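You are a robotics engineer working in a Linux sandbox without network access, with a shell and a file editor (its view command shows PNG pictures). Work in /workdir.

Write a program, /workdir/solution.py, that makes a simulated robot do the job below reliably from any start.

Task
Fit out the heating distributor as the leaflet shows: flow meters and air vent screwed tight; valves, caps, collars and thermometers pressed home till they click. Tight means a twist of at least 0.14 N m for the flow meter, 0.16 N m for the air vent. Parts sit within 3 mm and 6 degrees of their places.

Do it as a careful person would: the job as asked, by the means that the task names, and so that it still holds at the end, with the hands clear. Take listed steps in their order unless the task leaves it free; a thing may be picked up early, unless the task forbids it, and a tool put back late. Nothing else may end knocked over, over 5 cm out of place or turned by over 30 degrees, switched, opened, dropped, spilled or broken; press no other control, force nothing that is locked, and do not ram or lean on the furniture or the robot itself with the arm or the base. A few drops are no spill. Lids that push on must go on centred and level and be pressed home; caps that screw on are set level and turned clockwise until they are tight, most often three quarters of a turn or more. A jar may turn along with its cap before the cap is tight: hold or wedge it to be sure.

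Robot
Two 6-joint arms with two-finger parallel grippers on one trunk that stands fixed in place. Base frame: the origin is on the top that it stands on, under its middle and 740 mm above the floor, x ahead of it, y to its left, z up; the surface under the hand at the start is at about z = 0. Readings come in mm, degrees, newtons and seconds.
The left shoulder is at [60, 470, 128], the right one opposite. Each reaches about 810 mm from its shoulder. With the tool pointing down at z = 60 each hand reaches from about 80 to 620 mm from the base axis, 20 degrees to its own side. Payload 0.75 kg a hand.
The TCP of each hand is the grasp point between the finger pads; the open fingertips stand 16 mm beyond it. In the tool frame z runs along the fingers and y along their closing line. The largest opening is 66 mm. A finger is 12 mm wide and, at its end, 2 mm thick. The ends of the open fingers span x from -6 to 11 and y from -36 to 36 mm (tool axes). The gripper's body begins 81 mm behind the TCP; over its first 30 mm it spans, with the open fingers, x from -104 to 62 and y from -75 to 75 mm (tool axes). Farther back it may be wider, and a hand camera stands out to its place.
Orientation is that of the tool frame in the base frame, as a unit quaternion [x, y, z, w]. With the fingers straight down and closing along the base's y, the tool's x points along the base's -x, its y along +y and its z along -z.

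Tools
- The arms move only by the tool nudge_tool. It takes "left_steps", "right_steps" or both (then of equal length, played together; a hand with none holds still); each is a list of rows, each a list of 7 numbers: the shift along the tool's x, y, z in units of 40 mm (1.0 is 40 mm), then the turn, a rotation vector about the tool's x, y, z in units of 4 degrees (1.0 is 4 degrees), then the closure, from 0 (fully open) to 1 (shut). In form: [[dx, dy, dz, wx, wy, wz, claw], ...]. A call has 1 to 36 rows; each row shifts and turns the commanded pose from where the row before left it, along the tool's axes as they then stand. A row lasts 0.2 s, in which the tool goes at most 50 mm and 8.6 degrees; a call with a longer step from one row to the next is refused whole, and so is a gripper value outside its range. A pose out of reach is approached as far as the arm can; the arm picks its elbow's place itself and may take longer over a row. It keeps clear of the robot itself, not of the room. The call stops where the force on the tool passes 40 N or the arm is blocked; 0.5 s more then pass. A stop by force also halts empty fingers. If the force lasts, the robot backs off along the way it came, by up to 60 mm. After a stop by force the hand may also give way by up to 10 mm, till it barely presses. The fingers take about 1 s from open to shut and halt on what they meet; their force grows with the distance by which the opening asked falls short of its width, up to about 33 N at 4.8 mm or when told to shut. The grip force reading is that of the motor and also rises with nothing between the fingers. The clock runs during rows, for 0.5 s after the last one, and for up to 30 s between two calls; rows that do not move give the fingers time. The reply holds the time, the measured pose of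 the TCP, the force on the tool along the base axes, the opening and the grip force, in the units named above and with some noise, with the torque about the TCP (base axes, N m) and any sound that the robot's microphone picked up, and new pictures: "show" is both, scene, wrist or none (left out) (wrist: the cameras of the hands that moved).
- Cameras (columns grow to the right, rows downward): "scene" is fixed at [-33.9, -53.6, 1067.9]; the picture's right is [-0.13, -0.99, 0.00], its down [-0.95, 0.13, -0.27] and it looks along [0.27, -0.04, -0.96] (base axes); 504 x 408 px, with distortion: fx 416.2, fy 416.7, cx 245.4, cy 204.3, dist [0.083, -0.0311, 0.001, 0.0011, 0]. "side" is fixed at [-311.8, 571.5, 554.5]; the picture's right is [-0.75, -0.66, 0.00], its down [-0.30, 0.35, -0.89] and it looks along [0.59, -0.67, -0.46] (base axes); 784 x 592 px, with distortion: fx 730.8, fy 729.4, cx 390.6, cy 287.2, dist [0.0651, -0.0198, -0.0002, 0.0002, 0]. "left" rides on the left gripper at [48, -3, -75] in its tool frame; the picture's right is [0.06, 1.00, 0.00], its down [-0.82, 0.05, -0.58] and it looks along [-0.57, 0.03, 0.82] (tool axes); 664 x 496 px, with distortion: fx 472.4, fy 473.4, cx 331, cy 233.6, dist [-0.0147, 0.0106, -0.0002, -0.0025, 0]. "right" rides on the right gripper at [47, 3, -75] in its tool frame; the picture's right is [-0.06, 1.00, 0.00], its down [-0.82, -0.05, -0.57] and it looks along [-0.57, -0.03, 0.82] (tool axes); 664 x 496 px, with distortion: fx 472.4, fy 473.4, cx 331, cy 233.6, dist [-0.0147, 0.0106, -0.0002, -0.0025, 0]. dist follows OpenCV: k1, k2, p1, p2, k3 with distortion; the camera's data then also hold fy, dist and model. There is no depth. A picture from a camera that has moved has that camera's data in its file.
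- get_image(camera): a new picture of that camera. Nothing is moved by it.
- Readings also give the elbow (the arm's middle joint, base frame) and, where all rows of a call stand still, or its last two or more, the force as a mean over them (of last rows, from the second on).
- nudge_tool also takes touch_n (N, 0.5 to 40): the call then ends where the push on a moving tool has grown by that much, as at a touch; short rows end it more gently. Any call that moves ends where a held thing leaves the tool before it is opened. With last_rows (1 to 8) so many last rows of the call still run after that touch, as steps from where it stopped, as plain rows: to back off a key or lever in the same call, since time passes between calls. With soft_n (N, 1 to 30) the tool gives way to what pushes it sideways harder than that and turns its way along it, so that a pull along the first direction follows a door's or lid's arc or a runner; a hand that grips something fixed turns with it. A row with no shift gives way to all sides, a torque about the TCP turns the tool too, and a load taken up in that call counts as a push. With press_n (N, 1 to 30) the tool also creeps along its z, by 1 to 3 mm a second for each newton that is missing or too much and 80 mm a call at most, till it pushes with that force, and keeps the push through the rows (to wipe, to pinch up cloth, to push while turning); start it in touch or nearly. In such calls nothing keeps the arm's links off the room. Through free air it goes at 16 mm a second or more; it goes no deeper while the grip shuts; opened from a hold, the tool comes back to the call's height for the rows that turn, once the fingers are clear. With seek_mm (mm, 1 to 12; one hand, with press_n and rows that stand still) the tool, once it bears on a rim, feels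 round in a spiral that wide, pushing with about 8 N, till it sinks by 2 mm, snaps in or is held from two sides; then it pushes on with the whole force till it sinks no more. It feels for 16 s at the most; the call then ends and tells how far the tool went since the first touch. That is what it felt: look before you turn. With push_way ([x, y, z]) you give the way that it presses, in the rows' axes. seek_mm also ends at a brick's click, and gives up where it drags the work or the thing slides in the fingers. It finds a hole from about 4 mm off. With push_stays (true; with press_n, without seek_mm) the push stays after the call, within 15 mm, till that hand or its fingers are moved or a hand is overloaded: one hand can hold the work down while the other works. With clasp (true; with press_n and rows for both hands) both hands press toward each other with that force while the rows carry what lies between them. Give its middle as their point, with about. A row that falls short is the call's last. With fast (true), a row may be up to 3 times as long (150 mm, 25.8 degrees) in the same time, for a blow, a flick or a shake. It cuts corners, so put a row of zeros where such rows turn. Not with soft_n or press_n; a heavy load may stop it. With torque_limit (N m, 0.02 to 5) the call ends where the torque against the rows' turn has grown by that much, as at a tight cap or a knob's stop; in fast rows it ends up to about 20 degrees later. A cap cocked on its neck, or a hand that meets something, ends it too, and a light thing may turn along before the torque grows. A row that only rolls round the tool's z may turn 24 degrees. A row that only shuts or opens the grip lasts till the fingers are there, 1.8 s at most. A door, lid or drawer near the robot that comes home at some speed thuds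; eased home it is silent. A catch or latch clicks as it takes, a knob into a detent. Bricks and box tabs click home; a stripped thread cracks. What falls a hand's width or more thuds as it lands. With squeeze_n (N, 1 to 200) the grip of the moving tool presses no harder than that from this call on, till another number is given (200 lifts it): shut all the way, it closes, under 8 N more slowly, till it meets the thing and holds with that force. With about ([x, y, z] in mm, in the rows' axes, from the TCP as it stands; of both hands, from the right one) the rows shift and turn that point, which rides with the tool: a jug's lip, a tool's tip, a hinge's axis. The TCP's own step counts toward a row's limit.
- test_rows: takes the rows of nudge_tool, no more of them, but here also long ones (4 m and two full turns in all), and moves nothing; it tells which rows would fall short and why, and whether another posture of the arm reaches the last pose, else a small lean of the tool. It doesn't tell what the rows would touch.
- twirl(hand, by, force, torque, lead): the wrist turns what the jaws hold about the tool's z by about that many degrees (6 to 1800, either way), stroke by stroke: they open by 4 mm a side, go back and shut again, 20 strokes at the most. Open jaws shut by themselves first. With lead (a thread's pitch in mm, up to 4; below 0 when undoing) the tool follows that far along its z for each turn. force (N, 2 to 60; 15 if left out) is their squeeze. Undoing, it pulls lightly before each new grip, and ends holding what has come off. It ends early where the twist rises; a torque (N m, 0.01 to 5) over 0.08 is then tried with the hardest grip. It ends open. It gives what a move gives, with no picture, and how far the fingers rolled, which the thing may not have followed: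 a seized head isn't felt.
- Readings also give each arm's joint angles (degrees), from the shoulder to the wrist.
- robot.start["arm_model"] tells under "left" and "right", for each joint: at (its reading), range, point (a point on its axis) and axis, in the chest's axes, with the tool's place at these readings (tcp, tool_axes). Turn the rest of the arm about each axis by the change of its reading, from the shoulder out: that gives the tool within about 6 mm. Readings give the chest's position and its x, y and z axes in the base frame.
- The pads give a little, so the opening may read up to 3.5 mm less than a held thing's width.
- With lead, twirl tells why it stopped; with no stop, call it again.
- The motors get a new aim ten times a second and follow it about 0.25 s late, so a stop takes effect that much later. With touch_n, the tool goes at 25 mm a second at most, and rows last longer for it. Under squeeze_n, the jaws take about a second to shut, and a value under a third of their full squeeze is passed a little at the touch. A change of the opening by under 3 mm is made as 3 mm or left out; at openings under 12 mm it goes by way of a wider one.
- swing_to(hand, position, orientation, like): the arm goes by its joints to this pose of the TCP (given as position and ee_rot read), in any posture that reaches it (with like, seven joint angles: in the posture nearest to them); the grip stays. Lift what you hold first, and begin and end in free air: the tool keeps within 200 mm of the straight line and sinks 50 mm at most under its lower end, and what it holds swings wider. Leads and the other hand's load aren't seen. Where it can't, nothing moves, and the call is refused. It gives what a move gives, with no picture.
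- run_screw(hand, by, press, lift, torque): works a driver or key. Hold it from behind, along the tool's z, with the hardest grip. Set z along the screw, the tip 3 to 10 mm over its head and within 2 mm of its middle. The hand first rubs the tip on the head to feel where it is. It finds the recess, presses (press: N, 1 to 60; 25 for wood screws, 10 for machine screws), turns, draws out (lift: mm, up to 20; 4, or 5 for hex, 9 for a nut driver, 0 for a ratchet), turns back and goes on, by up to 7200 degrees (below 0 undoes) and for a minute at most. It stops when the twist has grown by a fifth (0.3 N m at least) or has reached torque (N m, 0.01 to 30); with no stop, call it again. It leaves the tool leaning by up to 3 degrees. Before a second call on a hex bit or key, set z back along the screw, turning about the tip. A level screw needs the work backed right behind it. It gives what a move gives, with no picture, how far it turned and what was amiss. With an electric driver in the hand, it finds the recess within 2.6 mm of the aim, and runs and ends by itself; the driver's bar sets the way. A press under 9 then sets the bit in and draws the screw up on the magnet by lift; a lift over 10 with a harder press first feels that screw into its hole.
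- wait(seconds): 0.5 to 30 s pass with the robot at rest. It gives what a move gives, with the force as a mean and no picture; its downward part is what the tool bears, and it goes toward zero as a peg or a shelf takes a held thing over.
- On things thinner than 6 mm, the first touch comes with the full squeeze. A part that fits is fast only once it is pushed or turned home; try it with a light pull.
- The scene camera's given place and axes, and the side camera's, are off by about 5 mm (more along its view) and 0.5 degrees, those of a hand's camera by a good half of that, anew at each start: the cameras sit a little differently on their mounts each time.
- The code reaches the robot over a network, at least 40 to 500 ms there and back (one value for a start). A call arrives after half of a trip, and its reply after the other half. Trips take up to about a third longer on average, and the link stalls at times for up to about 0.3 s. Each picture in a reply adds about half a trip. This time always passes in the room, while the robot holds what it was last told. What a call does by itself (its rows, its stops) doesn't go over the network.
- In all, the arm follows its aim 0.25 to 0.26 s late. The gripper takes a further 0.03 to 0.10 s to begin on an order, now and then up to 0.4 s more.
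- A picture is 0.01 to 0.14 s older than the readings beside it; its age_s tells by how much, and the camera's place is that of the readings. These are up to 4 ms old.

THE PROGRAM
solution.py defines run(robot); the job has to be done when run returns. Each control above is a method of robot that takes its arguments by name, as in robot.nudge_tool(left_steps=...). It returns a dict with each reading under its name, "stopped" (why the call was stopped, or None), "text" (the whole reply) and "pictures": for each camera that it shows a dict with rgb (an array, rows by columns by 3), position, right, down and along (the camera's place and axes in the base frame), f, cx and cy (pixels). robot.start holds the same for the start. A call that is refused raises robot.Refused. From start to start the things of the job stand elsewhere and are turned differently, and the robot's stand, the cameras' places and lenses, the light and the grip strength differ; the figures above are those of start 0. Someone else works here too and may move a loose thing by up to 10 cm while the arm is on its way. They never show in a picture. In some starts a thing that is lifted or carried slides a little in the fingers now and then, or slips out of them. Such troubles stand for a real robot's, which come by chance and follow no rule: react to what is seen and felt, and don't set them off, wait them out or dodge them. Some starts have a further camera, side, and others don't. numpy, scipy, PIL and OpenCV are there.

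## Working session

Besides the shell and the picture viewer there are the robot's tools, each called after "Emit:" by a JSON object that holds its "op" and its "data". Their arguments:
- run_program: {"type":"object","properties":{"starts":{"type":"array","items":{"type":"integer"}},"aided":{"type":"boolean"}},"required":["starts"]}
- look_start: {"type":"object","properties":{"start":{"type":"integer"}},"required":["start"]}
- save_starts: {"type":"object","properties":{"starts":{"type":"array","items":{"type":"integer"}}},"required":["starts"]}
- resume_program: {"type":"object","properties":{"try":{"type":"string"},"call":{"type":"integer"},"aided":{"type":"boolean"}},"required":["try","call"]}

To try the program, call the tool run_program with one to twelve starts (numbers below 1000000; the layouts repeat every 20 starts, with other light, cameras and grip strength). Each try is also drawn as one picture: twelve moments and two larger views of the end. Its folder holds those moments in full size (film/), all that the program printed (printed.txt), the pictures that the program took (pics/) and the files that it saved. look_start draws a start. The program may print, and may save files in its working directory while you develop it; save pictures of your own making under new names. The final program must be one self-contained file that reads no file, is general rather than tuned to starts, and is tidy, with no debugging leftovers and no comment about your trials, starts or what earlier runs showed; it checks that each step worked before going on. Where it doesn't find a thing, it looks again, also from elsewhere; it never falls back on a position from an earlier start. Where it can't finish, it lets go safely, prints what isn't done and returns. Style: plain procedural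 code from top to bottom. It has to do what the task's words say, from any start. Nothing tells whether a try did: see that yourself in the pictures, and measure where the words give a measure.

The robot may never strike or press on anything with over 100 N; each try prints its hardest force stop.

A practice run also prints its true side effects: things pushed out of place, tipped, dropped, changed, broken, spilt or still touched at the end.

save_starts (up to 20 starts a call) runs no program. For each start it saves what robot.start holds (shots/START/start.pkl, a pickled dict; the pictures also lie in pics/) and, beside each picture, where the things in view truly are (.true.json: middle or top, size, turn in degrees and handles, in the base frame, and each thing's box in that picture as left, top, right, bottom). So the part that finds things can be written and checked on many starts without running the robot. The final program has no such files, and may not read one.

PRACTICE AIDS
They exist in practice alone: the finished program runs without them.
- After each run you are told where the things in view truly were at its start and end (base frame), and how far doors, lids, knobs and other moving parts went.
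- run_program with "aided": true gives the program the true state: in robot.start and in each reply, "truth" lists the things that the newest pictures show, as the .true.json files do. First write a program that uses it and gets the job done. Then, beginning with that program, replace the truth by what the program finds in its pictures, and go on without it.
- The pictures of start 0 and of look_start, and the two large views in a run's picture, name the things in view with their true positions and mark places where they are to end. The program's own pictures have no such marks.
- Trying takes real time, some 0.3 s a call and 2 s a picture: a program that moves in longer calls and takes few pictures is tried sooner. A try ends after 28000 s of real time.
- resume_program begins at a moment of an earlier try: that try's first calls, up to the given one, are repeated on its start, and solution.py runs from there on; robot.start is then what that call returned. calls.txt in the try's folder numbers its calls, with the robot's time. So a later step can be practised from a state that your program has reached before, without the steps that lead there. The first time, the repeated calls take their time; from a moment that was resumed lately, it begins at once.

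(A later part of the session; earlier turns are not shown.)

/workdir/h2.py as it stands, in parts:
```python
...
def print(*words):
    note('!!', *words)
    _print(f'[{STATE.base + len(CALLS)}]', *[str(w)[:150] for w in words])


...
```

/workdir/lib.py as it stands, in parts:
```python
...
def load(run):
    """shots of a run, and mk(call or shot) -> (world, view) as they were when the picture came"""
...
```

Emit:
{"op": "run_program", "data": {"starts": [140,141,142,143,144,145,147,151,153,155,157,159]}}

```text
start 140: the program ran to its end; ended at 1801 s after 551 calls; force stops 0; side effects: none; picture: runs/036_start140/film.png
truly, at the start (base frame, mm): heating distributor middle [290.0, -45.0, 47.0], turned -90.0 degrees; valve insert middle [338.0, 341.0, 21.0], turned -90.0 degrees; valve cap middle [268.0, 341.0, 18.0], turned -90.0 degrees; flow meter middle [329.0, -246.0, 19.0], turned -121.0 degrees; locking collar middle [247.0, -262.0, 10.0], turned 167.0 degrees; valve insert middle [324.0, 228.0, 16.0], turned 68.0 degrees; valve cap middle [296.0, 277.0, 18.0], turned 148.0 degrees; flow meter middle [311.0, -340.0, 16.0], turned -42.0 degrees; locking collar middle [260.0, -365.0, 10.0], turned -90.0 degrees; valve insert middle [240.0, 289.0, 16.0], turned 19.0 degrees; valve cap middle [240.0, 176.0, 18.0], turned 161.0 degrees; flow meter middle [330.0, -443.0, 37.0], turned -90.0 degrees; locking collar middle [260.0, -443.0, 10.0], turned -90.0 degrees; air vent middle [400.0, -443.0, 37.0], turned -90.0 degrees; red thermometer middle [400.0, -287.0, 23.0], turned -90.0 degrees; blue thermometer middle [407.0, 263.0, 23.0], turned -90.0 degrees
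truly, at the end (base frame, mm): heating distributor middle [290.0, -46.0, 47.0], turned -89.0 degrees; valve cap middle [251.0, -109.0, 99.0], turned 173.0 degrees; flow meter middle [330.0, 4.0, 105.0], turned 138.0 degrees; locking collar middle [331.0, -108.0, 96.0], turned 129.0 degrees; valve insert middle [250.0, 3.0, 89.0], turned 62.0 degrees; valve cap middle [250.0, -53.0, 99.0], turned 78.0 degrees; flow meter middle [331.0, -108.0, 105.0], turned -53.0 degrees; locking collar middle [330.0, -52.0, 96.0], turned -106.0 degrees; valve insert middle [251.0, -109.0, 89.0], turned 112.0 degrees; valve cap middle [250.0, 3.0, 99.0], turned 123.0 degrees; flow meter middle [330.0, -52.0, 105.0], turned -86.0 degrees; locking collar middle [330.0, 4.0, 96.0], turned 75.0 degrees; air vent middle [332.0, -164.0, 105.0], turned 90.0 degrees; red thermometer middle [329.0, 60.0, 92.0], turned -87.0 degrees; blue thermometer middle [249.0, 59.0, 91.0], turned -85.0 degrees; plant bay light switch middle [460.0, -605.0, 344.0], turned to 18.0 degrees (shut 0.0, open 18.0)
truly, parts that move: plant bay light switch turns from 0 (shut) to 18 (open) degrees: 18 at the start, 18 to 18 on the way, 18 at the end
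The distributor is fitted out.

start 141: the program ran to its end; ended at 1978 s after 608 calls; force stops 0; side effects: none; picture: runs/036_start141/film.png
truly, at the start (base frame, mm): heating distributor middle [309.0, 40.0, 47.0], turned -89.0 degrees; valve insert middle [331.0, 434.0, 21.0], turned -89.0 degrees; valve cap middle [261.0, 433.0, 18.0], turned -89.0 degrees; flow meter middle [313.0, -173.0, 16.0], turned -64.0 degrees; locking collar middle [255.0, -155.0, 10.0], turned -76.0 degrees; valve insert middle [359.0, 309.0, 16.0], turned 6.0 degrees; valve cap middle [281.0, 329.0, 18.0], turned -69.0 degrees; flow meter middle [364.0, -269.0, 16.0], turned -115.0 degrees; locking collar middle [245.0, -250.0, 10.0], turned -41.0 degrees; valve insert middle [339.0, 247.0, 16.0], turned 158.0 degrees; valve cap middle [274.0, 270.0, 18.0], turned 96.0 degrees; flow meter middle [330.0, -343.0, 37.0], turned -90.0 degrees; locking collar middle [260.0, -343.0, 10.0], turned -90.0 degrees; air vent middle [400.0, -343.0, 37.0], turned -90.0 degrees; red thermometer middle [400.0, -187.0, 23.0], turned -90.0 degrees; blue thermometer middle [403.0, 358.0, 23.0], turned -89.0 degrees
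truly, at the end (base frame, mm): heating distributor middle [310.0, 42.0, 47.0], turned -88.0 degrees; valve insert middle [268.0, 90.0, 89.0], turned -134.0 degrees; valve cap middle [272.0, -22.0, 99.0], turned -34.0 degrees; flow meter middle [350.0, 37.0, 105.0], turned -19.0 degrees; locking collar middle [352.0, -19.0, 96.0], turned -113.0 degrees; valve insert middle [272.0, -22.0, 89.0], turned -82.0 degrees; valve cap middle [268.0, 90.0, 99.0], turned -135.0 degrees; flow meter middle [352.0, -19.0, 105.0], turned -62.0 degrees; locking collar middle [348.0, 93.0, 96.0], turned 46.0 degrees; valve insert middle [270.0, 34.0, 89.0], turned 108.0 degrees; valve cap middle [270.0, 34.0, 99.0], turned 44.0 degrees; flow meter middle [348.0, 93.0, 105.0], turned 9.0 degrees; locking collar middle [350.0, 37.0, 96.0], turned -81.0 degrees; air vent middle [354.0, -75.0, 105.0], turned -20.0 degrees; red thermometer middle [346.0, 149.0, 91.0], turned 95.0 degrees; blue thermometer middle [266.0, 146.0, 91.0], turned -87.0 degrees
Setback: the cap is not where it was
The distributor is fitted out.

start 142: the program ran to its end; ended at 1956 s after 564 calls; force stops 0; side effects: none; picture: runs/036_start142/film.png
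truly, at the start (base frame, mm): heating distributor middle [316.0, 10.0, 47.0], turned -91.0 degrees; valve insert middle [330.0, 393.0, 21.0], turned -90.0 degrees; valve cap middle [260.0, 393.0, 18.0], turned -90.0 degrees; flow meter middle [351.0, -204.0, 19.0], turned -87.0 degrees; locking collar middle [281.0, -233.0, 10.0], turned -16.0 degrees; valve insert middle [307.0, 342.0, 16.0], turned -118.0 degrees; valve cap middle [240.0, 306.0, 18.0], turned 70.0 degrees; flow meter middle [351.0, -296.0, 16.0], turned -26.0 degrees; locking collar middle [260.0, -315.0, 10.0], turned -90.0 degrees; valve insert middle [324.0, 285.0, 16.0], turned 88.0 degrees; valve cap middle [282.0, 209.0, 18.0], turned -141.0 degrees; flow meter middle [330.0, -393.0, 37.0], turned -90.0 degrees; locking collar middle [260.0, -393.0, 10.0], turned -90.0 degrees; air vent middle [400.0, -393.0, 37.0], turned -90.0 degrees; red thermometer middle [400.0, -237.0, 23.0], turned -90.0 degrees; blue thermometer middle [400.0, 315.0, 23.0], turned -90.0 degrees
truly, at the end (base frame, mm): heating distributor middle [319.0, 11.0, 47.0], turned -90.0 degrees; valve insert middle [279.0, 5.0, 89.0], turned -123.0 degrees; valve cap middle [279.0, -51.0, 99.0], turned 137.0 degrees; flow meter middle [359.0, -51.0, 105.0], turned -36.0 degrees; locking collar middle [359.0, 5.0, 96.0], turned -46.0 degrees; valve insert middle [279.0, -51.0, 89.0], turned 128.0 degrees; valve cap middle [279.0, 5.0, 99.0], turned -5.0 degrees; flow meter middle [359.0, 5.0, 105.0], turned 167.0 degrees; locking collar middle [359.0, -51.0, 96.0], turned -119.0 degrees; valve insert middle [279.0, 61.0, 89.0], turned 70.0 degrees; valve cap middle [279.0, 61.0, 99.0], turned -124.0 degrees; flow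 meter middle [359.0, 61.0, 105.0], turned -86.0 degrees; locking collar middle [359.0, 61.0, 96.0], turned -120.0 degrees; air vent middle [359.0, -107.0, 105.0], turned 0.0 degrees; red thermometer middle [359.0, 117.0, 91.0], turned -84.0 degrees; blue thermometer middle [279.0, 117.0, 92.0], turned -89.0 degrees
Setback: the collar is not where it was
The distributor is fitted out.

start 143: the program ran to its end; ended at 1789 s after 587 calls; force stops 1, the hardest at 41 N; side effects: none; picture: runs/036_start143/film.png
truly, at the start (base frame, mm): heating distributor middle [301.0, -5.0, 47.0], turned -88.0 degrees; valve insert middle [334.0, 394.0, 21.0], turned -93.0 degrees; valve cap middle [265.0, 398.0, 18.0], turned -93.0 degrees; flow meter middle [234.0, -238.0, 16.0], turned 29.0 degrees; locking collar middle [281.0, -219.0, 10.0], turned -166.0 degrees; valve insert middle [368.0, 263.0, 15.0], turned 35.0 degrees; valve cap middle [261.0, 320.0, 18.0], turned -93.0 degrees; flow meter middle [352.0, -342.0, 16.0], turned 49.0 degrees; locking collar middle [255.0, -344.0, 10.0], turned 84.0 degrees; valve insert middle [319.0, 350.0, 15.0], turned 41.0 degrees; valve cap middle [252.0, 264.0, 18.0], turned 5.0 degrees; flow meter middle [330.0, -393.0, 37.0], turned -90.0 degrees; locking collar middle [260.0, -393.0, 10.0], turned -90.0 degrees; air vent middle [400.0, -393.0, 37.0], turned -90.0 degrees; red thermometer middle [400.0, -237.0, 23.0], turned -90.0 degrees; blue thermometer middle [400.0, 313.0, 23.0], turned -93.0 degrees
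truly, at the end (base frame, mm): heating distributor middle [304.0, -6.0, 47.0], turned -88.0 degrees; valve insert middle [264.0, -13.0, 89.0], turned -179.0 degrees; valve cap middle [265.0, -69.0, 99.0], turned -69.0 degrees; flow meter middle [345.0, -67.0, 105.0], turned -166.0 degrees; locking collar middle [344.0, -11.0, 96.0], turned 160.0 degrees; valve insert middle [262.0, 43.0, 89.0], turned 47.0 degrees; valve cap middle [264.0, -13.0, 99.0], turned -164.0 degrees; flow meter middle [344.0, -11.0, 105.0], turned 167.0 degrees; locking collar middle [345.0, -67.0, 96.0], turned 70.0 degrees; valve insert middle [265.0, -69.0, 89.0], turned 166.0 degrees; valve cap middle [262.0, 43.0, 99.0], turned -49.0 degrees; flow meter middle [342.0, 45.0, 105.0], turned -64.0 degrees; locking collar middle [342.0, 45.0, 96.0], turned -112.0 degrees; air vent middle [347.0, -123.0, 105.0], turned 1.0 degrees; red thermometer middle [340.0, 101.0, 92.0], turned -75.0 degrees; blue thermometer middle [260.0, 99.0, 92.0], turned -77.0 degrees
The distributor is fitted out.

start 144: the program ran to its end; ended at 1945 s after 595 calls; force stops 1, the hardest at 40 N; side effects: none; picture: runs/036_start144/film.png
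truly, at the start (base frame, mm): heating distributor middle [298.0, 0.0, 47.0], turned -84.0 degrees; valve insert middle [327.0, 393.0, 21.0], turned -87.0 degrees; valve cap middle [257.0, 389.0, 18.0], turned -87.0 degrees; flow meter middle [330.0, -237.0, 37.0], turned -90.0 degrees; locking collar middle [276.0, -264.0, 10.0], turned -167.0 degrees; valve insert middle [355.0, 372.0, 16.0], turned -74.0 degrees; valve cap middle [289.0, 328.0, 18.0], turned -118.0 degrees; flow meter middle [367.0, -308.0, 16.0], turned -54.0 degrees; locking collar middle [245.0, -329.0, 10.0], turned -132.0 degrees; valve insert middle [309.0, 258.0, 15.0], turned 141.0 degrees; valve cap middle [266.0, 234.0, 18.0], turned -87.0 degrees; flow meter middle [330.0, -393.0, 37.0], turned -90.0 degrees; locking collar middle [260.0, -393.0, 10.0], turned -90.0 degrees; air vent middle [400.0, -393.0, 37.0], turned -90.0 degrees; red thermometer middle [400.0, -237.0, 23.0], turned -90.0 degrees; blue thermometer middle [402.0, 319.0, 23.0], turned -87.0 degrees
truly, at the end (base frame, mm): heating distributor middle [297.0, -4.0, 47.0], turned -85.0 degrees; valve insert middle [258.0, -13.0, 89.0], turned -164.0 degrees; valve cap middle [263.0, -69.0, 99.0], turned -165.0 degrees; flow meter middle [338.0, -6.0, 105.0], turned -90.0 degrees; locking collar middle [343.0, -62.0, 96.0], turned 149.0 degrees; valve insert middle [253.0, 42.0, 89.0], turned -143.0 degrees; valve cap middle [258.0, -13.0, 99.0], turned -110.0 degrees; flow meter middle [343.0, -62.0, 105.0], turned -89.0 degrees; locking collar middle [338.0, -6.0, 96.0], turned -61.0 degrees; valve insert middle [263.0, -69.0, 89.0], turned 104.0 degrees; valve cap middle [253.0, 42.0, 99.0], turned -76.0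 degrees; flow meter middle [333.0, 49.0, 105.0], turned -77.0 degrees; locking collar middle [333.0, 49.0, 96.0], turned 56.0 degrees; air vent middle [347.0, -118.0, 105.0], turned -14.0 degrees; red thermometer middle [328.0, 105.0, 92.0], turned -72.0 degrees; blue thermometer middle [248.0, 99.0, 92.0], turned -84.0 degrees
Setback: the cap is not where it was
The distributor is fitted out.

start 145: the program ran to its end; ended at 1730 s after 570 calls; force stops 1, the hardest at 40 N; side effects: none; picture: runs/036_start145/film.png
truly, at the start (base frame, mm): heating distributor middle [320.0, 0.0, 47.0], turned -90.0 degrees; valve insert middle [330.0, 393.0, 21.0], turned -90.0 degrees; valve cap middle [260.0, 393.0, 18.0], turned -90.0 degrees; flow meter middle [330.0, -237.0, 37.0], turned -90.0 degrees; locking collar middle [272.0, -203.0, 10.0], turned -112.0 degrees; valve insert middle [363.0, 203.0, 15.0], turned 71.0 degrees; valve cap middle [242.0, 287.0, 18.0], turned -77.0 degrees; flow meter middle [373.0, -300.0, 16.0], turned 16.0 degrees; locking collar middle [266.0, -300.0, 10.0], turned -24.0 degrees; valve insert middle [364.0, 253.0, 15.0], turned 163.0 degrees; valve cap middle [279.0, 221.0, 18.0], turned -172.0 degrees; flow meter middle [330.0, -393.0, 37.0], turned -90.0 degrees; locking collar middle [260.0, -393.0, 10.0], turned -90.0 degrees; air vent middle [400.0, -393.0, 37.0], turned -90.0 degrees; red thermometer middle [400.0, -237.0, 23.0], turned -90.0 degrees; blue thermometer middle [400.0, 315.0, 23.0], turned -90.0 degrees
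truly, at the end (base frame, mm): heating distributor middle [324.0, 0.0, 47.0], turned -90.0 degrees; valve insert middle [285.0, -62.0, 89.0], turned -101.0 degrees; valve cap middle [285.0, -62.0, 99.0], turned -52.0 degrees; flow meter middle [364.0, -6.0, 105.0], turned -15.0 degrees; locking collar middle [364.0, -6.0, 96.0], turned -151.0 degrees; valve insert middle [284.0, -6.0, 89.0], turned 130.0 degrees; valve cap middle [284.0, -6.0, 99.0], turned -57.0 degrees; flow meter middle [365.0, -62.0, 105.0], turned -29.0 degrees; locking collar middle [365.0, -62.0, 96.0], turned -63.0 degrees; valve insert middle [284.0, 50.0, 89.0], turned 83.0 degrees; valve cap middle [284.0, 50.0, 99.0], turned 145.0 degrees; flow meter middle [364.0, 50.0, 105.0], turned -67.0 degrees; locking collar middle [364.0, 50.0, 96.0], turned -114.0 degrees; air vent middle [365.0, -118.0, 105.0], turned 5.0 degrees; red thermometer middle [364.0, 106.0, 91.0], turned -87.0 degrees; blue thermometer middle [284.0, 106.0, 92.0], turned -87.0 degrees
The distributor is fitted out.

start 147: the program ran to its end; ended at 1785 s after 548 calls; force stops 0; side effects: none; picture: runs/036_start147/film.png
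truly, at the start (base frame, mm): heating distributor middle [320.0, 0.0, 47.0], turned -90.0 degrees; valve insert middle [330.0, 393.0, 21.0], turned -90.0 degrees; valve cap middle [260.0, 393.0, 18.0], turned -90.0 degrees; flow meter middle [315.0, -219.0, 16.0], turned -55.0 degrees; locking collar middle [238.0, -245.0, 10.0], turned -78.0 degrees; valve insert middle [291.0, 211.0, 16.0], turned 125.0 degrees; valve cap middle [258.0, 288.0, 18.0], turned 22.0 degrees; flow meter middle [271.0, -322.0, 16.0], turned -123.0 degrees; locking collar middle [375.0, -342.0, 10.0], turned -174.0 degrees; valve insert middle [358.0, 208.0, 16.0], turned 5.0 degrees; valve cap middle [230.0, 204.0, 18.0], turned 140.0 degrees; flow meter middle [330.0, -393.0, 37.0], turned -90.0 degrees; locking collar middle [260.0, -393.0, 10.0], turned -90.0 degrees; air vent middle [400.0, -393.0, 37.0], turned -90.0 degrees; red thermometer middle [400.0, -237.0, 23.0], turned -90.0 degrees; blue thermometer middle [400.0, 315.0, 23.0], turned -90.0 degrees
truly, at the end (base frame, mm): heating distributor middle [323.0, 0.0, 47.0], turned -89.0 degrees; valve insert middle [283.0, -7.0, 89.0], turned -120.0 degrees; valve cap middle [283.0, -63.0, 99.0], turned 155.0 degrees; flow meter middle [363.0, -62.0, 105.0], turned -56.0 degrees; locking collar middle [363.0, -62.0, 96.0], turned -26.0 degrees; valve insert middle [283.0, -63.0, 89.0], turned 121.0 degrees; valve cap middle [283.0, -7.0, 99.0], turned -32.0 degrees; flow meter middle [362.0, 50.0, 105.0], turned -158.0 degrees; locking collar middle [363.0, -6.0, 96.0], turned -177.0 degrees; valve insert middle [282.0, 49.0, 89.0], turned 79.0 degrees; valve cap middle [282.0, 49.0, 99.0], turned 108.0 degrees;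 flow meter middle [363.0, -6.0, 105.0], turned -67.0 degrees; locking collar middle [362.0, 50.0, 96.0], turned -101.0 degrees; air vent middle [364.0, -118.0, 105.0], turned 67.0 degrees; red thermometer middle [362.0, 106.0, 91.0], turned 7.0 degrees; blue thermometer middle [282.0, 105.0, 91.0], turned -88.0 degrees
The distributor is fitted out.

start 151: the program ran to its end; ended at 1722 s after 556 calls; force stops 0; side effects: none; picture: runs/036_start151/film.png
truly, at the start (base frame, mm): heating distributor middle [320.0, 0.0, 47.0], turned -90.0 degrees; valve insert middle [331.0, 398.0, 21.0], turned -85.0 degrees; valve cap middle [261.0, 392.0, 18.0], turned -85.0 degrees; flow meter middle [330.0, -237.0, 37.0], turned -90.0 degrees; locking collar middle [243.0, -220.0, 10.0], turned -134.0 degrees; valve insert middle [338.0, 321.0, 21.0], turned -85.0 degrees; valve cap middle [291.0, 303.0, 18.0], turned 40.0 degrees; flow meter middle [281.0, -310.0, 16.0], turned 123.0 degrees; locking collar middle [233.0, -311.0, 10.0], turned 118.0 degrees; valve insert middle [345.0, 243.0, 21.0], turned -85.0 degrees; valve cap middle [274.0, 206.0, 18.0], turned -10.0 degrees; flow meter middle [330.0, -393.0, 37.0], turned -90.0 degrees; locking collar middle [260.0, -393.0, 10.0], turned -90.0 degrees; air vent middle [400.0, -393.0, 37.0], turned -90.0 degrees; red thermometer middle [400.0, -237.0, 23.0], turned -90.0 degrees; blue thermometer middle [407.0, 327.0, 23.0], turned -85.0 degrees
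truly, at the end (base frame, mm): heating distributor middle [320.0, -2.0, 47.0], turned -91.0 degrees; valve insert middle [279.0, -64.0, 89.0], turned -97.0 degrees; valve cap middle [279.0, -64.0, 99.0], turned -69.0 degrees; flow meter middle [359.0, -9.0, 105.0], turned -96.0 degrees; locking collar middle [359.0, -9.0, 96.0], turned 151.0 degrees; valve insert middle [279.0, -8.0, 89.0], turned -98.0 degrees; valve cap middle [279.0, -8.0, 99.0], turned 57.0 degrees; flow meter middle [359.0, -65.0, 105.0], turned -168.0 degrees; locking collar middle [359.0, -65.0, 96.0], turned 169.0 degrees; valve insert middle [280.0, 48.0, 89.0], turned -100.0 degrees; valve cap middle [280.0, 48.0, 99.0], turned 1.0 degrees; flow meter middle [360.0, 47.0, 105.0], turned 26.0 degrees; locking collar middle [360.0, 47.0, 96.0], turned -99.0 degrees; air vent middle [358.0, -121.0, 105.0], turned -30.0 degrees; red thermometer middle [361.0, 103.0, 91.0], turned 6.0 degrees; blue thermometer middle [281.0, 105.0, 91.0], turned -80.0 degrees
The distributor is fitted out.

start 153: the program ran to its end; ended at 1935 s after 562 calls; force stops 0; side effects: none; picture: runs/036_start153/film.png
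truly, at the start (base frame, mm): heating distributor middle [315.0, 55.0, 47.0], turned -89.0 degrees; valve insert middle [330.0, 443.0, 21.0], turned -90.0 degrees; valve cap middle [260.0, 443.0, 18.0], turned -90.0 degrees; flow meter middle [370.0, -248.0, 16.0], turned 115.0 degrees; locking collar middle [248.0, -183.0, 10.0], turned 100.0 degrees; valve insert middle [253.0, 311.0, 16.0], turned 135.0 degrees; valve cap middle [370.0, 282.0, 18.0], turned -117.0 degrees; flow meter middle [304.0, -233.0, 16.0], turned -141.0 degrees; locking collar middle [232.0, -250.0, 10.0], turned 134.0 degrees; valve insert middle [315.0, 393.0, 16.0], turned 165.0 degrees; valve cap middle [253.0, 252.0, 18.0], turned -175.0 degrees; flow meter middle [330.0, -343.0, 37.0], turned -90.0 degrees; locking collar middle [260.0, -343.0, 10.0], turned -90.0 degrees; air vent middle [400.0, -343.0, 37.0], turned -90.0 degrees; red thermometer middle [400.0, -187.0, 23.0], turned -90.0 degrees; blue thermometer middle [400.0, 365.0, 23.0], turned -90.0 degrees
truly, at the end (base frame, mm): heating distributor middle [317.0, 54.0, 47.0], turned -89.0 degrees; valve insert middle [277.0, 47.0, 89.0], turned -161.0 degrees; valve cap middle [278.0, -9.0, 99.0], turned 103.0 degrees; flow meter middle [358.0, -7.0, 105.0], turned -63.0 degrees; locking collar middle [358.0, -7.0, 96.0], turned 149.0 degrees; valve insert middle [276.0, 103.0, 89.0], turned -174.0 degrees; valve cap middle [276.0, 103.0, 99.0], turned -129.0 degrees; flow meter middle [357.0, 49.0, 105.0], turned -177.0 degrees; locking collar middle [357.0, 49.0, 96.0], turned -143.0 degrees; valve insert middle [278.0, -9.0, 89.0], turned 118.0 degrees; valve cap middle [277.0, 47.0, 99.0], turned -161.0 degrees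; flow meter middle [356.0, 105.0, 105.0], turned -5.0 degrees; locking collar middle [356.0, 105.0, 96.0], turned 23.0 degrees; air vent middle [359.0, -63.0, 105.0], turned -16.0 degrees; red thermometer middle [355.0, 161.0, 92.0], turned 93.0 degrees; blue thermometer middle [275.0, 159.0, 91.0], turned -88.0 degrees
The distributor is fitted out.

start 155: the program ran to its end; ended at 1778 s after 533 calls; force stops 0; side effects: none; picture: runs/036_start155/film.png
truly, at the start (base frame, mm): heating distributor middle [306.0, 4.0, 47.0], turned -89.0 degrees; valve insert middle [337.0, 395.0, 21.0], turned -90.0 degrees; valve cap middle [267.0, 396.0, 18.0], turned -90.0 degrees; flow meter middle [312.0, -253.0, 16.0], turned 139.0 degrees; locking collar middle [260.0, -237.0, 10.0], turned -90.0 degrees; valve insert middle [359.0, 303.0, 15.0], turned 4.0 degrees; valve cap middle [254.0, 297.0, 18.0], turned -93.0 degrees; flow meter middle [364.0, -346.0, 16.0], turned 132.0 degrees; locking collar middle [260.0, -315.0, 10.0], turned -90.0 degrees; valve insert middle [393.0, 254.0, 16.0], turned -12.0 degrees; valve cap middle [266.0, 240.0, 18.0], turned -90.0 degrees; flow meter middle [330.0, -393.0, 37.0], turned -90.0 degrees; locking collar middle [260.0, -393.0, 10.0], turned -90.0 degrees; air vent middle [400.0, -393.0, 37.0], turned -90.0 degrees; red thermometer middle [400.0, -237.0, 23.0], turned -90.0 degrees; blue thermometer middle [406.0, 317.0, 23.0], turned -90.0 degrees
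truly, at the end (base frame, mm): heating distributor middle [307.0, 5.0, 47.0], turned -88.0 degrees; valve insert middle [268.0, -2.0, 89.0], turned -112.0 degrees; valve cap middle [270.0, -58.0, 99.0], turned 147.0 degrees; flow meter middle [348.0, 1.0, 105.0], turned -56.0 degrees; locking collar middle [350.0, -55.0, 96.0], turned -35.0 degrees; valve insert middle [270.0, -58.0, 89.0], turned 161.0 degrees; valve cap middle [268.0, -2.0, 99.0], turned -153.0 degrees; flow meter middle [346.0, 57.0, 105.0], turned -179.0 degrees; locking collar middle [348.0, 1.0, 96.0], turned -13.0 degrees; valve insert middle [266.0, 54.0, 89.0], turned -96.0 degrees; valve cap middle [266.0, 54.0, 99.0], turned -112.0 degrees; flow meter middle [350.0, -55.0, 105.0], turned -36.0 degrees; locking collar middle [346.0, 57.0, 96.0], turned 52.0 degrees; air vent middle [352.0, -111.0, 105.0], turned -17.0 degrees; red thermometer middle [344.0, 113.0, 91.0], turned -86.0 degrees; blue thermometer middle [264.0, 110.0, 92.0], turned -84.0 degrees
Setback: the arm was stopped: stopped in row 9 (right hand): the held thing left the tool; the commanded pose is now the measured one
The distributor is fitted out.

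start 157: the program ran to its end; ended at 1869 s after 576 calls; force stops 0; side effects: none; picture: runs/036_start157/film.png
truly, at the start (base frame, mm): heating distributor middle [306.0, -56.0, 47.0], turned -87.0 degrees; valve insert middle [332.0, 355.0, 21.0], turned -89.0 degrees; valve cap middle [262.0, 354.0, 18.0], turned -89.0 degrees; flow meter middle [345.0, -320.0, 16.0], turned 172.0 degrees; locking collar middle [291.0, -276.0, 10.0], turned 64.0 degrees; valve insert middle [317.0, 170.0, 16.0], turned -20.0 degrees; valve cap middle [263.0, 276.0, 18.0], turned -89.0 degrees; flow meter middle [330.0, -365.0, 37.0], turned -90.0 degrees; locking collar middle [280.0, -363.0, 10.0], turned 119.0 degrees; valve insert middle [344.0, 238.0, 16.0], turned -96.0 degrees; valve cap middle [273.0, 226.0, 18.0], turned -5.0 degrees; flow meter middle [330.0, -443.0, 37.0], turned -90.0 degrees; locking collar middle [260.0, -443.0, 10.0], turned -90.0 degrees; air vent middle [400.0, -443.0, 37.0], turned -90.0 degrees; red thermometer middle [400.0, -287.0, 23.0], turned -90.0 degrees; blue thermometer middle [403.0, 278.0, 23.0], turned -89.0 degrees
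truly, at the end (base frame, mm): heating distributor middle [304.0, -59.0, 47.0], turned -89.0 degrees; valve insert middle [265.0, -65.0, 89.0], turned -103.0 degrees; valve cap middle [266.0, -121.0, 99.0], turned -70.0 degrees; flow meter middle [345.0, -64.0, 105.0], turned -139.0 degrees; locking collar middle [345.0, -64.0, 96.0], turned -10.0 degrees; valve insert middle [264.0, -9.0, 89.0], turned 65.0 degrees; valve cap middle [265.0, -65.0, 99.0], turned -79.0 degrees; flow meter middle [346.0, -120.0, 105.0], turned -52.0 degrees; locking collar middle [346.0, -120.0, 96.0], turned 115.0 degrees; valve insert middle [266.0, -121.0, 89.0], turned 173.0 degrees; valve cap middle [264.0, -9.0, 99.0], turned 4.0 degrees; flow meter middle [344.0, -8.0, 105.0], turned 13.0 degrees; locking collar middle [344.0, -8.0, 96.0], turned 46.0 degrees; air vent middle [347.0, -176.0, 105.0], turned -51.0 degrees; red thermometer middle [343.0, 48.0, 91.0], turned -78.0 degrees; blue thermometer middle [262.0, 47.0, 91.0], turned -87.0 degrees
Setback: the collar is not where it was
The distributor is fitted out.

start 159: the program ran to its end; ended at 1781 s after 572 calls; force stops 0; side effects: none; picture: runs/036_start159/film.png
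truly, at the start (base frame, mm): heating distributor middle [290.0, 42.0, 47.0], turned -92.0 degrees; valve insert middle [331.0, 450.0, 21.0], turned -91.0 degrees; valve cap middle [261.0, 451.0, 18.0], turned -91.0 degrees; flow meter middle [341.0, -216.0, 16.0], turned -128.0 degrees; locking collar middle [270.0, -193.0, 10.0], turned 100.0 degrees; valve insert middle [316.0, 346.0, 16.0], turned 122.0 degrees; valve cap middle [247.0, 339.0, 18.0], turned 51.0 degrees; flow meter middle [330.0, -265.0, 37.0], turned -90.0 degrees; locking collar middle [244.0, -272.0, 10.0], turned 98.0 degrees; valve insert middle [360.0, 309.0, 16.0], turned -41.0 degrees; valve cap middle [264.0, 261.0, 18.0], turned -61.0 degrees; flow meter middle [330.0, -343.0, 37.0], turned -90.0 degrees; locking collar middle [260.0, -343.0, 10.0], turned -90.0 degrees; air vent middle [400.0, -343.0, 37.0], turned -90.0 degrees; red thermometer middle [400.0, -187.0, 23.0], turned -90.0 degrees; blue thermometer middle [399.0, 371.0, 23.0], turned -91.0 degrees
truly, at the end (base frame, mm): heating distributor middle [291.0, 42.0, 47.0], turned -91.0 degrees; valve insert middle [251.0, -20.0, 89.0], turned 165.0 degrees; valve cap middle [251.0, -20.0, 99.0], turned -75.0 degrees; flow meter middle [331.0, -21.0, 105.0], turned -78.0 degrees; locking collar middle [331.0, -21.0, 96.0], turned 147.0 degrees; valve insert middle [251.0, 36.0, 89.0], turned 149.0 degrees; valve cap middle [252.0, 92.0, 99.0], turned 40.0 degrees; flow meter middle [331.0, 35.0, 105.0], turned -21.0 degrees; locking collar middle [331.0, 35.0, 96.0], turned 170.0 degrees; valve insert middle [252.0, 92.0, 89.0], turned 34.0 degrees; valve cap middle [251.0, 36.0, 99.0], turned -61.0 degrees; flow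 meter middle [332.0, 91.0, 105.0], turned -11.0 degrees; locking collar middle [332.0, 91.0, 96.0], turned 23.0 degrees; air vent middle [330.0, -77.0, 105.0], turned -11.0 degrees; red thermometer middle [333.0, 147.0, 91.0], turned 93.0 degrees; blue thermometer middle [253.0, 149.0, 91.0], turned -89.0 degrees
Setback: the arm was stopped: stopped in row 24 (left hand): the arm was blocked (hand on something outside); the commanded pose is now the measured one
The distributor is fitted out.
```

```bash
cd /workdir; cmp solution.py bak/solution_036.py && echo "solution.py unchanged"; ls runs/036_start159 runs/036_start159/film; head -5 runs/036_start159/calls.txt; for r in runs/036_*; do echo "== $r"; grep -n -i -E "block|left the tool|force on|passed|thud|crack" $r/calls.txt | cut -c1-260 | head -8; done
```

```text
solution.py unchanged
runs/036_start159:
calls.txt
film
film.png
pics
printed.txt
solution.py

runs/036_start159/film:
00_0s.png
01_48s.png
02_94s.png
03_178s.png
04_277s.png
05_402s.png
06_632s.png
07_870s.png
08_1128s.png
09_1318s.png
10_1547s.png
11_1781s.png
1 3.3 s nudge_tool
2 11.4 s nudge_tool
3 17.1 s nudge_tool
4 22.9 s nudge_tool
5 28.6 s nudge_tool
== runs/036_start140
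== runs/036_start141
== runs/036_start142
== runs/036_start143
== runs/036_start144
== runs/036_start145
== runs/036_start147
== runs/036_start151
== runs/036_start153
== runs/036_start155
== runs/036_start157
== runs/036_start159
```

View /workdir/runs/036_start159/film.png

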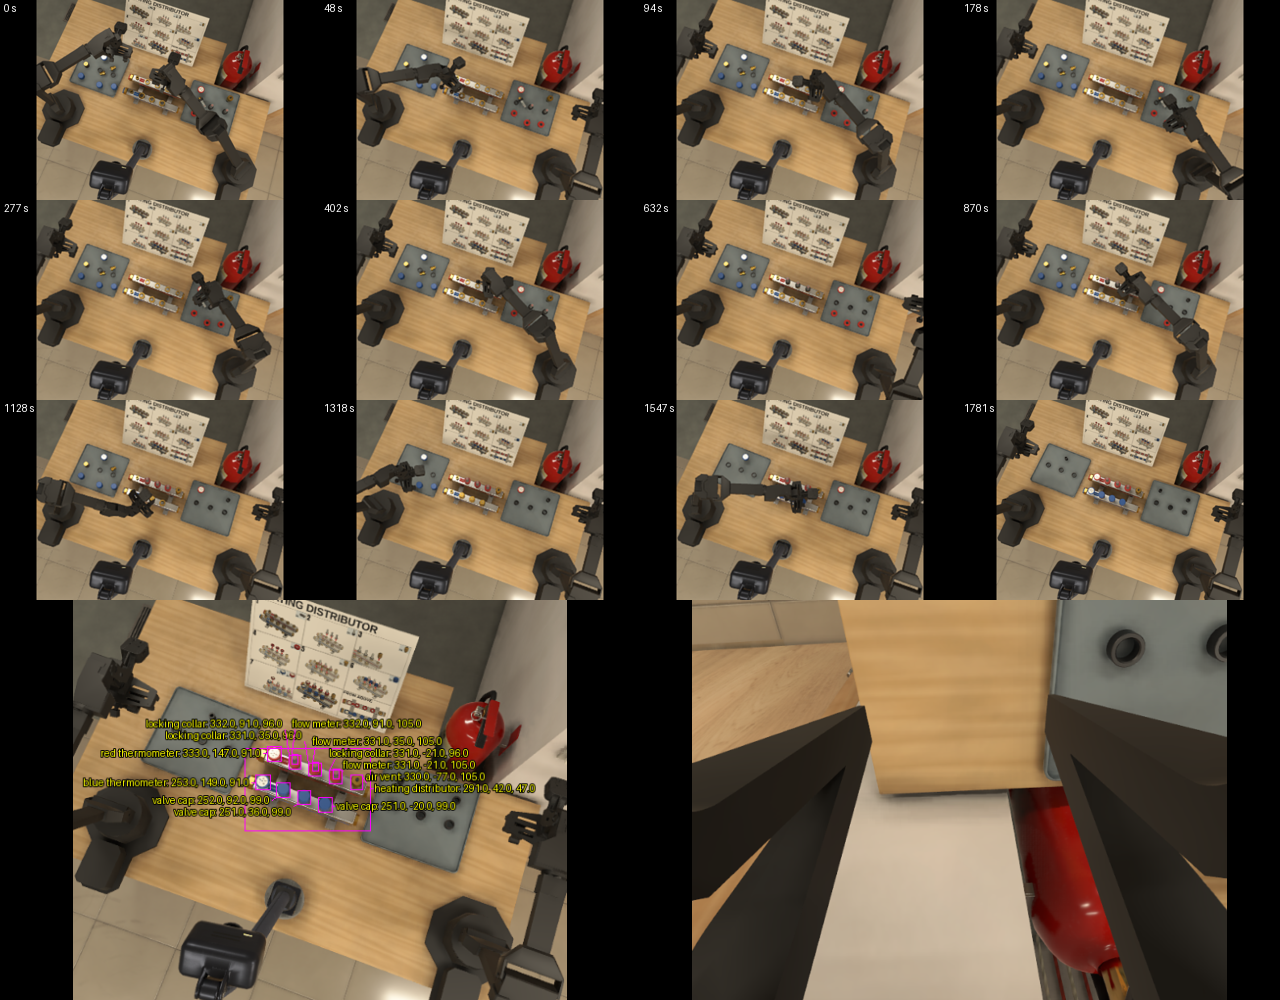

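```bash
cd /workdir; ls runs/036_start159/pics | wc -l; ls runs/036_start159/pics | head -6; cat runs/036_start159/printed.txt; python - <<'E'
import json,glob,re
import numpy as np
calls={int(l.split()[0]):float(l.split()[1]) for l in open('runs/036_start159/calls.txt')}
fs=sorted(glob.glob('runs/036_start159/pics/*.json'))
print(json.load(open(fs[5])).keys())
for f in fs:
    if 'true' in f: continue
    d=json.load(open(f))
    if 'left' in f.split('/')[-1]:
        print(f.split('/')[-1], np.round(d.get('position',[0,0,0])), end=' | ')
E
```

```text
226
000_left.json
000_left.png
000_right.json
000_right.png
000_scene.json
000_scene.png
Setback: the arm was stopped: stopped in row 24 (left hand): the arm was blocked (hand on something outside); the commanded pose is now the measured one
The distributor is fitted out.
dict_keys(['position', 'right', 'down', 'along', 'f', 'cx', 'cy', 'fy', 'dist', 'model', 'age_s'])
000_left.json [300. 232. 332.] | 004_left.json [184. 109. 299.] | 006_left.json [225.  61. 271.] | 008_left.json [310. 179. 234.] | 010_left.json [222. 130. 197.] | 011_left.json [233. 114. 244.] | 015_left.json [307. 128. 245.] | 016_left.json [163. 137. 184.] | 018_left.json [260.  42. 254.] | 047_left.json [246. 359. 265.] | 048_left.json [230. 436. 264.] | 050_left.json [188. 434. 283.] | 052_left.json [169. 378. 264.] | 135_left.json [282.  64. 222.] | 221_left.json [280.  78. 222.] | 350_left.json [292.  91. 220.] | 387_left.json [289. 143. 220.] | 396_left.json [233. 386. 188.] | 397_left.json [340. 305. 159.] | 402_left.json [170.  80. 165.] | 407_left.json [171.  79. 123.] | 412_left.json [221.  96. 217.] | 419_left.json [278. 352. 190.] | 420_left.json [255. 395.  93.] | 425_left.json [258. 112. 233.] | 430_left.json [258. 113. 189.] | 435_left.json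 [217. 151. 216.] | 442_left.json [238. 456. 198.] | 443_left.json [254. 404. 149.] | 449_left.json [224.  42. 206.] | 454_left.json [224.  43. 167.] | 472_left.json [197. 376. 207.] | 473_left.json [206. 405. 148.] | 479_left.json [230. 153. 219.] | 484_left.json [230. 150. 174.] | 488_left.json [220. 144. 235.] | 498_left.json [197. 326. 192.] | 499_left.json [244. 336. 149.] | 505_left.json [228.  95. 220.] | 511_left.json [230.  95. 174.] | 515_left.json [220.  97. 227.] | 524_left.json [232. 452. 214.] | 525_left.json [258. 542. 141.] | 532_left.json [226.  45. 215.] | 534_left.json [293. 344. 156.] | 541_left.json [226.  37. 223.] | 542_left.json [225.  42. 208.] | 549_left.json [225.  43. 167.] | 578_left.json [164.  12. 190.] | 579_left.json [106. -52. 147.] | 584_left.json [335. 173. 240.] | 589_left.json [337. 172. 197.] | 593_left.json [290. 190. 234.] | 602_left.json [308. 395. 200.] | 603_left.json [369. 422. 168.] | 608_left.json [224. 196. 227.] | 613_left.json [225. 196. 186.] | 617_left.json [219. 199. 231.] | 
```

```bash
cd /workdir; grep -h -i "blocked" runs/03[0-5]*/printed.txt runs/02[5-9]*/printed.txt 2>/dev/null | cut -c1-200; grep -l -i "blocked" runs/*/printed.txt runs/*/trace.txt 2>/dev/null; cat h2.py
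```

```text
runs/036_start159/printed.txt


# ---- dev harness
import pickle, time, os, traceback, copy
np.set_printoptions(suppress=True, linewidth=220, precision=1, formatter={'float': lambda x: f'{x:.1f}'})
SHOTS, CALLS, MARKS, STATE = [], [], {}, Record(tag='', world=None, truth=[], base=0, log=[], now=0, arms=[])
_print = print


def note(*words):
    STATE.log.append(f'[{STATE.base + len(CALLS)} {STATE.now:.0f}s] ' + ' '.join(map(str, words)))


def print(*words):
    note('!!', *words)
    _print(f'[{STATE.base + len(CALLS)}]', *[str(w)[:150] for w in words])


class Logged:
    def __init__(self, robot):
        self.robot, self.start, self.Refused = robot, robot.start, robot.Refused

    def __getattr__(self, name):
        method = getattr(self.robot, name)

        def call(**args):
            t = time.time()
            reply = method(**args)
            CALLS.append(dict(name=name, args=args, wall=time.time() - t, tag=STATE.tag, at=t, aims=[a.aim.copy() for a in STATE.world.arms],
                              reply={k: v for k, v in reply.items() if k not in ('pictures', 'text')}))
            STATE.now = reply.get('time_s', STATE.now)
            if reply.get('truth'):
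                STATE.truth = reply['truth']
            if reply.get('stopped') or reply.get('heard'):
                note('   *', reply.get('heard'), (reply.get('stopped') or '')[:130])
            return reply
        return call


_make_view = make_view


def make_view(arm, pic):
    SHOTS.append(dict(side=arm.side, q=arm.q, gap=arm.gap, pic={**pic, 'rgb': None}, tag=STATE.tag, call=STATE.base + len(CALLS),
                      world=pickle.dumps(Record(**{**vars(STATE.world), 'sightings': []})), truth=STATE.truth))
    return _make_view(arm, pic)


def relink(world):
    kinds = [r[0] for r in RESTS] + [r[0].bare for r in RESTS] + [METER_NEST, VENT_NEST, VALVE_NEST, STEM_NEST]
    def same(s):
        return min((k for k in kinds if k.name == s.name and (k.nest is None) == (s.nest is None)), key=lambda k: abs(k.half - s.half) + abs(k.solids[0, 4] - s.solids[0, 4]))
    for t in world.things + [a.held for a in world.arms if a.held]:
        t.shape = same(t.shape)
    fresh = leaflet()
    for new, old in zip(sum(fresh, []), sum(world.steps, [])):
        vars(new).update({k: v for k, v in vars(old).items() if k in ('foot', 'done', 'turned', 'clicks', 'presses')})
    world.steps = fresh
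    for a in world.arms: vars(a).setdefault('unreached', []); vars(a).setdefault('failed', False)
    vars(world).setdefault('failed_grips', []); vars(world).setdefault('leeway', 0); vars(world).setdefault('lay_downs', 0); vars(world).setdefault('dead_ends', 0)
    world.distributor.shape = assembly(world)
    return world


def ax(T):
    return np.r_[T[:3, 3], bearing(T[:3, 2]), angle_between(T[:3, 2], UP)]


def true_near(T):
    near = [t for t in STATE.truth if 'centre' in t and t['name'] != 'heating distributor']
    t = min(near, key=lambda t: length(np.array(t['centre']) - T[:3, 3])) if near else None
    return t and f"true {t['name'][:7]} {t['centre']} {t['tilt']}" or ''


def traced(name, report, before=None):
    plain = globals()[name]
    def call(*args, **kw):
        if before:
            before(*args, **kw)
        try:
            out = plain(*args, **kw)
        except Exception as e:
            note(' ', name, 'raised', repr(e)[:100])
            raise
        text = report(out, *args, **kw)
        if text is not None:
            note(' ', name, text)
        return out
    globals()[name] = call


def mark(robot, world, step):
    STATE.tag = f'{step[0].shape.name}'
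    MARKS[STATE.base + len(CALLS)] = pickle.dumps(world)
    note('## mark', STATE.base + len(CALLS), STATE.tag)


def listing(world):
    return '\n      '.join(f'{t.shape.name:17s}{"n" if t.shape.nest else " "} {ax(t.pose)} q{getattr(t, "quality", 0):.2f} c{getattr(t, "colour", 0):.2f}' for t in sorted(world.things, key=lambda t: (t.pose[1, 3] > 0, t.shape.name)))


traced('advance', lambda *a: None, mark)
traced('sight_fingers', lambda f, v: f'{v.arm.side} q {f.quality:.2f}')
traced('sight_distributor', lambda f, w, v, g, s: f'{difference(w.distributor.pose, f.pose)} q {f.quality:.2f}')
traced('calibrate', lambda m, w: f'misfit {m:.2f}')
traced('calibrate_arms', lambda m, r, w: f'{difference(pose(), w.distributor.pose)}\n   {w.arms[0].errors}\n   {w.arms[1].errors}')
traced('survey_tray', lambda m, r, w, arm, *a: f'{arm.side} {difference(pose(), w.trays[arm.side])[[0, 1, 5]]}' + '\n      ' + listing(Record(things=[t for t in w.things if (t.pose[1, 3] > w.middle) == (arm.side == 'left')])))
traced('refit', lambda ok, v, it, o, sp, tries=6: None if tries == 3 and it.shape.name != 'distributor' else f'{it.shape.name} {ax(it.pose) if it.shape.name != "distributor" else difference(pose(), it.pose)[[0, 1, 5]]} q {it.quality:.2f} c {it.colour:.2f} {true_near(it.pose) if it.shape.name != "distributor" else ""}')
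traced('sight_held', lambda ok, v, *a: f'{ok} {ax(v.arm.held.pose)}')
traced('choose', lambda p, w, places: p and f'{p.item.shape.name} {ax(p.item.pose)} cost {p.cost:.1f} {p.arm.side} {vars(p.grip)} -> {p.place and (p.place.y, p.spin)}' or 'None')
traced('take', lambda f, r, w, plan: f'gap {plan.arm.gap} held {ax(plan.arm.held.pose)}')
traced('plan_laying', lambda at, *a: 'None' if at is None else ax(at))
traced('is_down', lambda ok, r, w, arm, place: f'{place.shape.name} {ok} foot {foot_of(w, arm, place)} rest {place.rest} q {np.degrees(arm.q).round()} {true_near(tool(arm) @ arm.held.pose)}')
traced('foot_of', lambda f, w, arm, place, q=None: None if q is not None else f'{f} F {CALLS[-1]["reply"][arm.side + "_contact_force"]}')
traced('sight_seated', lambda o, w, v, place: f'{o[0]} foot {place.foot:.1f}')
traced('track_distributor', lambda ok, w, v, o: None if ok else 'False')
traced('swaying', lambda p, arm, path, r: f'{r}')
traced('free_rolls', lambda s, w, arm, *a: f'{arm.side} {s}')
traced('roll_by', lambda r, rb, arm, angle, *a, **k: None if angle < 0 else f'{angle:.0f} -> q {np.degrees(arm.q).round()} at {tool(arm)[:3, 3]} twist {arm.twist:.2f} gap {arm.gap}')
traced('relax', lambda r, rb, arm: None, lambda rb, arm: note('  relax from', along(tool(arm), 17)[:3, 3], 'F', CALLS and CALLS[-1]['reply'][arm.side + '_contact_force']))

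_make_world, _get_ready, _run = make_world, get_ready, run


def make_world(robot):
    if robot.start['time_s'] == 0:
        STATE.world = _make_world(robot)
    else:
        folder, STATE.base = open('/workdir/resume.txt').read().split()
        STATE.base = int(STATE.base)
        STATE.world = relink(pickle.loads(pickle.load(open(f'/workdir/runs/{folder}/marks.pkl', 'rb'))[STATE.base]))
    return STATE.world


def get_ready(robot, world):
    if not STATE.base:
        _get_ready(robot, world)


def run(robot):
    robot, began = Logged(robot), time.time()
    try:
        globals().get('experiment', _run)(robot)
    except Exception:
        note(traceback.format_exc())
        traceback.print_exc()
    _print(f'calls {len(CALLS)} sim {STATE.now:.0f} wall {time.time() - began:.0f} cpu {time.process_time():.0f}')
    open('trace.txt', 'w').write('\n'.join(STATE.log) + '\n')
    pickle.dump((robot.start, SHOTS), open('log.pkl', 'wb'))
    pickle.dump(CALLS, open('calls.pkl', 'wb'))
    pickle.dump(MARKS, open('marks.pkl', 'wb'))


traced('push', lambda r, rb, arm, q, tip, force, *a: f'{force} -> tip {apply(tool(arm), tip)} tilt {angle_between(-tool(arm)[:3, 2], UP):.1f} F {r[arm.side + "_contact_force"]}')
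traced('come_down', lambda q, rb, w, arm, place, *a: f'{arm.side} q {np.degrees(arm.q).round()}')
```

```bash
cd /workdir; ls runs/036_start159/pics | grep png | awk -F_ '$1>=515 && $1<=590' | tr '\n' ' '; echo; sed -n 480,530p runs/036_start159/calls.txt | awk '{printf "%s:%s ", $1, $2}'; echo; python - <<'E'
from PIL import Image, ImageDraw
import glob
fs=[f for f in sorted(glob.glob('runs/036_start159/pics/*.png')) if 524<=int(f.split('/')[-1][:3])<=579][:9]
W=Image.new('RGB',(3*498,3*372))
for i,f in enumerate(fs):
    im=Image.open(f).convert('RGB').resize((498,372)); ImageDraw.Draw(im).text((4,4),f.split('/')[-1],fill=(255,255,0)); W.paste(im,(i%3*498,i//3*372))
W.save('v/b159.png')
E
```

```text
515_left.png 524_left.png 525_left.png 532_left.png 534_left.png 539_right.png 541_left.png 542_left.png 549_left.png 555_right.png 563_right.png 565_right.png 570_right.png 578_left.png 579_left.png 584_left.png 589_left.png 
480:1492.1 481:1499.7 482:1500.7 483:1502.8 484:1506.4 485:1513.2 486:1523.8 487:1531.2 488:1534.8 489:1538.0 490:1543.3 491:1544.9 492:1546.5 493:1551.6 494:1552.4 495:1554.0 496:1555.1 497:1556.9 498:1563.2 499:1571.6 500:1572.7 501:1575.6 502:1577.4 503:1579.2 504:1581.1 505:1583.1 506:1584.1 507:1586.1 508:1592.0 509:1605.8 510:1607.5 511:1609.7 512:1611.3 513:1612.4 514:1613.8 515:1623.0 516:1626.3 517:1627.3 518:1629.2 519:1631.0 520:1640.2 521:1648.6 522:1649.4 523:1660.3 524:1662.5 525:1664.2 526:1665.4 527:1667.8 528:1675.9 529:1678.9 530:1683.9 
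```

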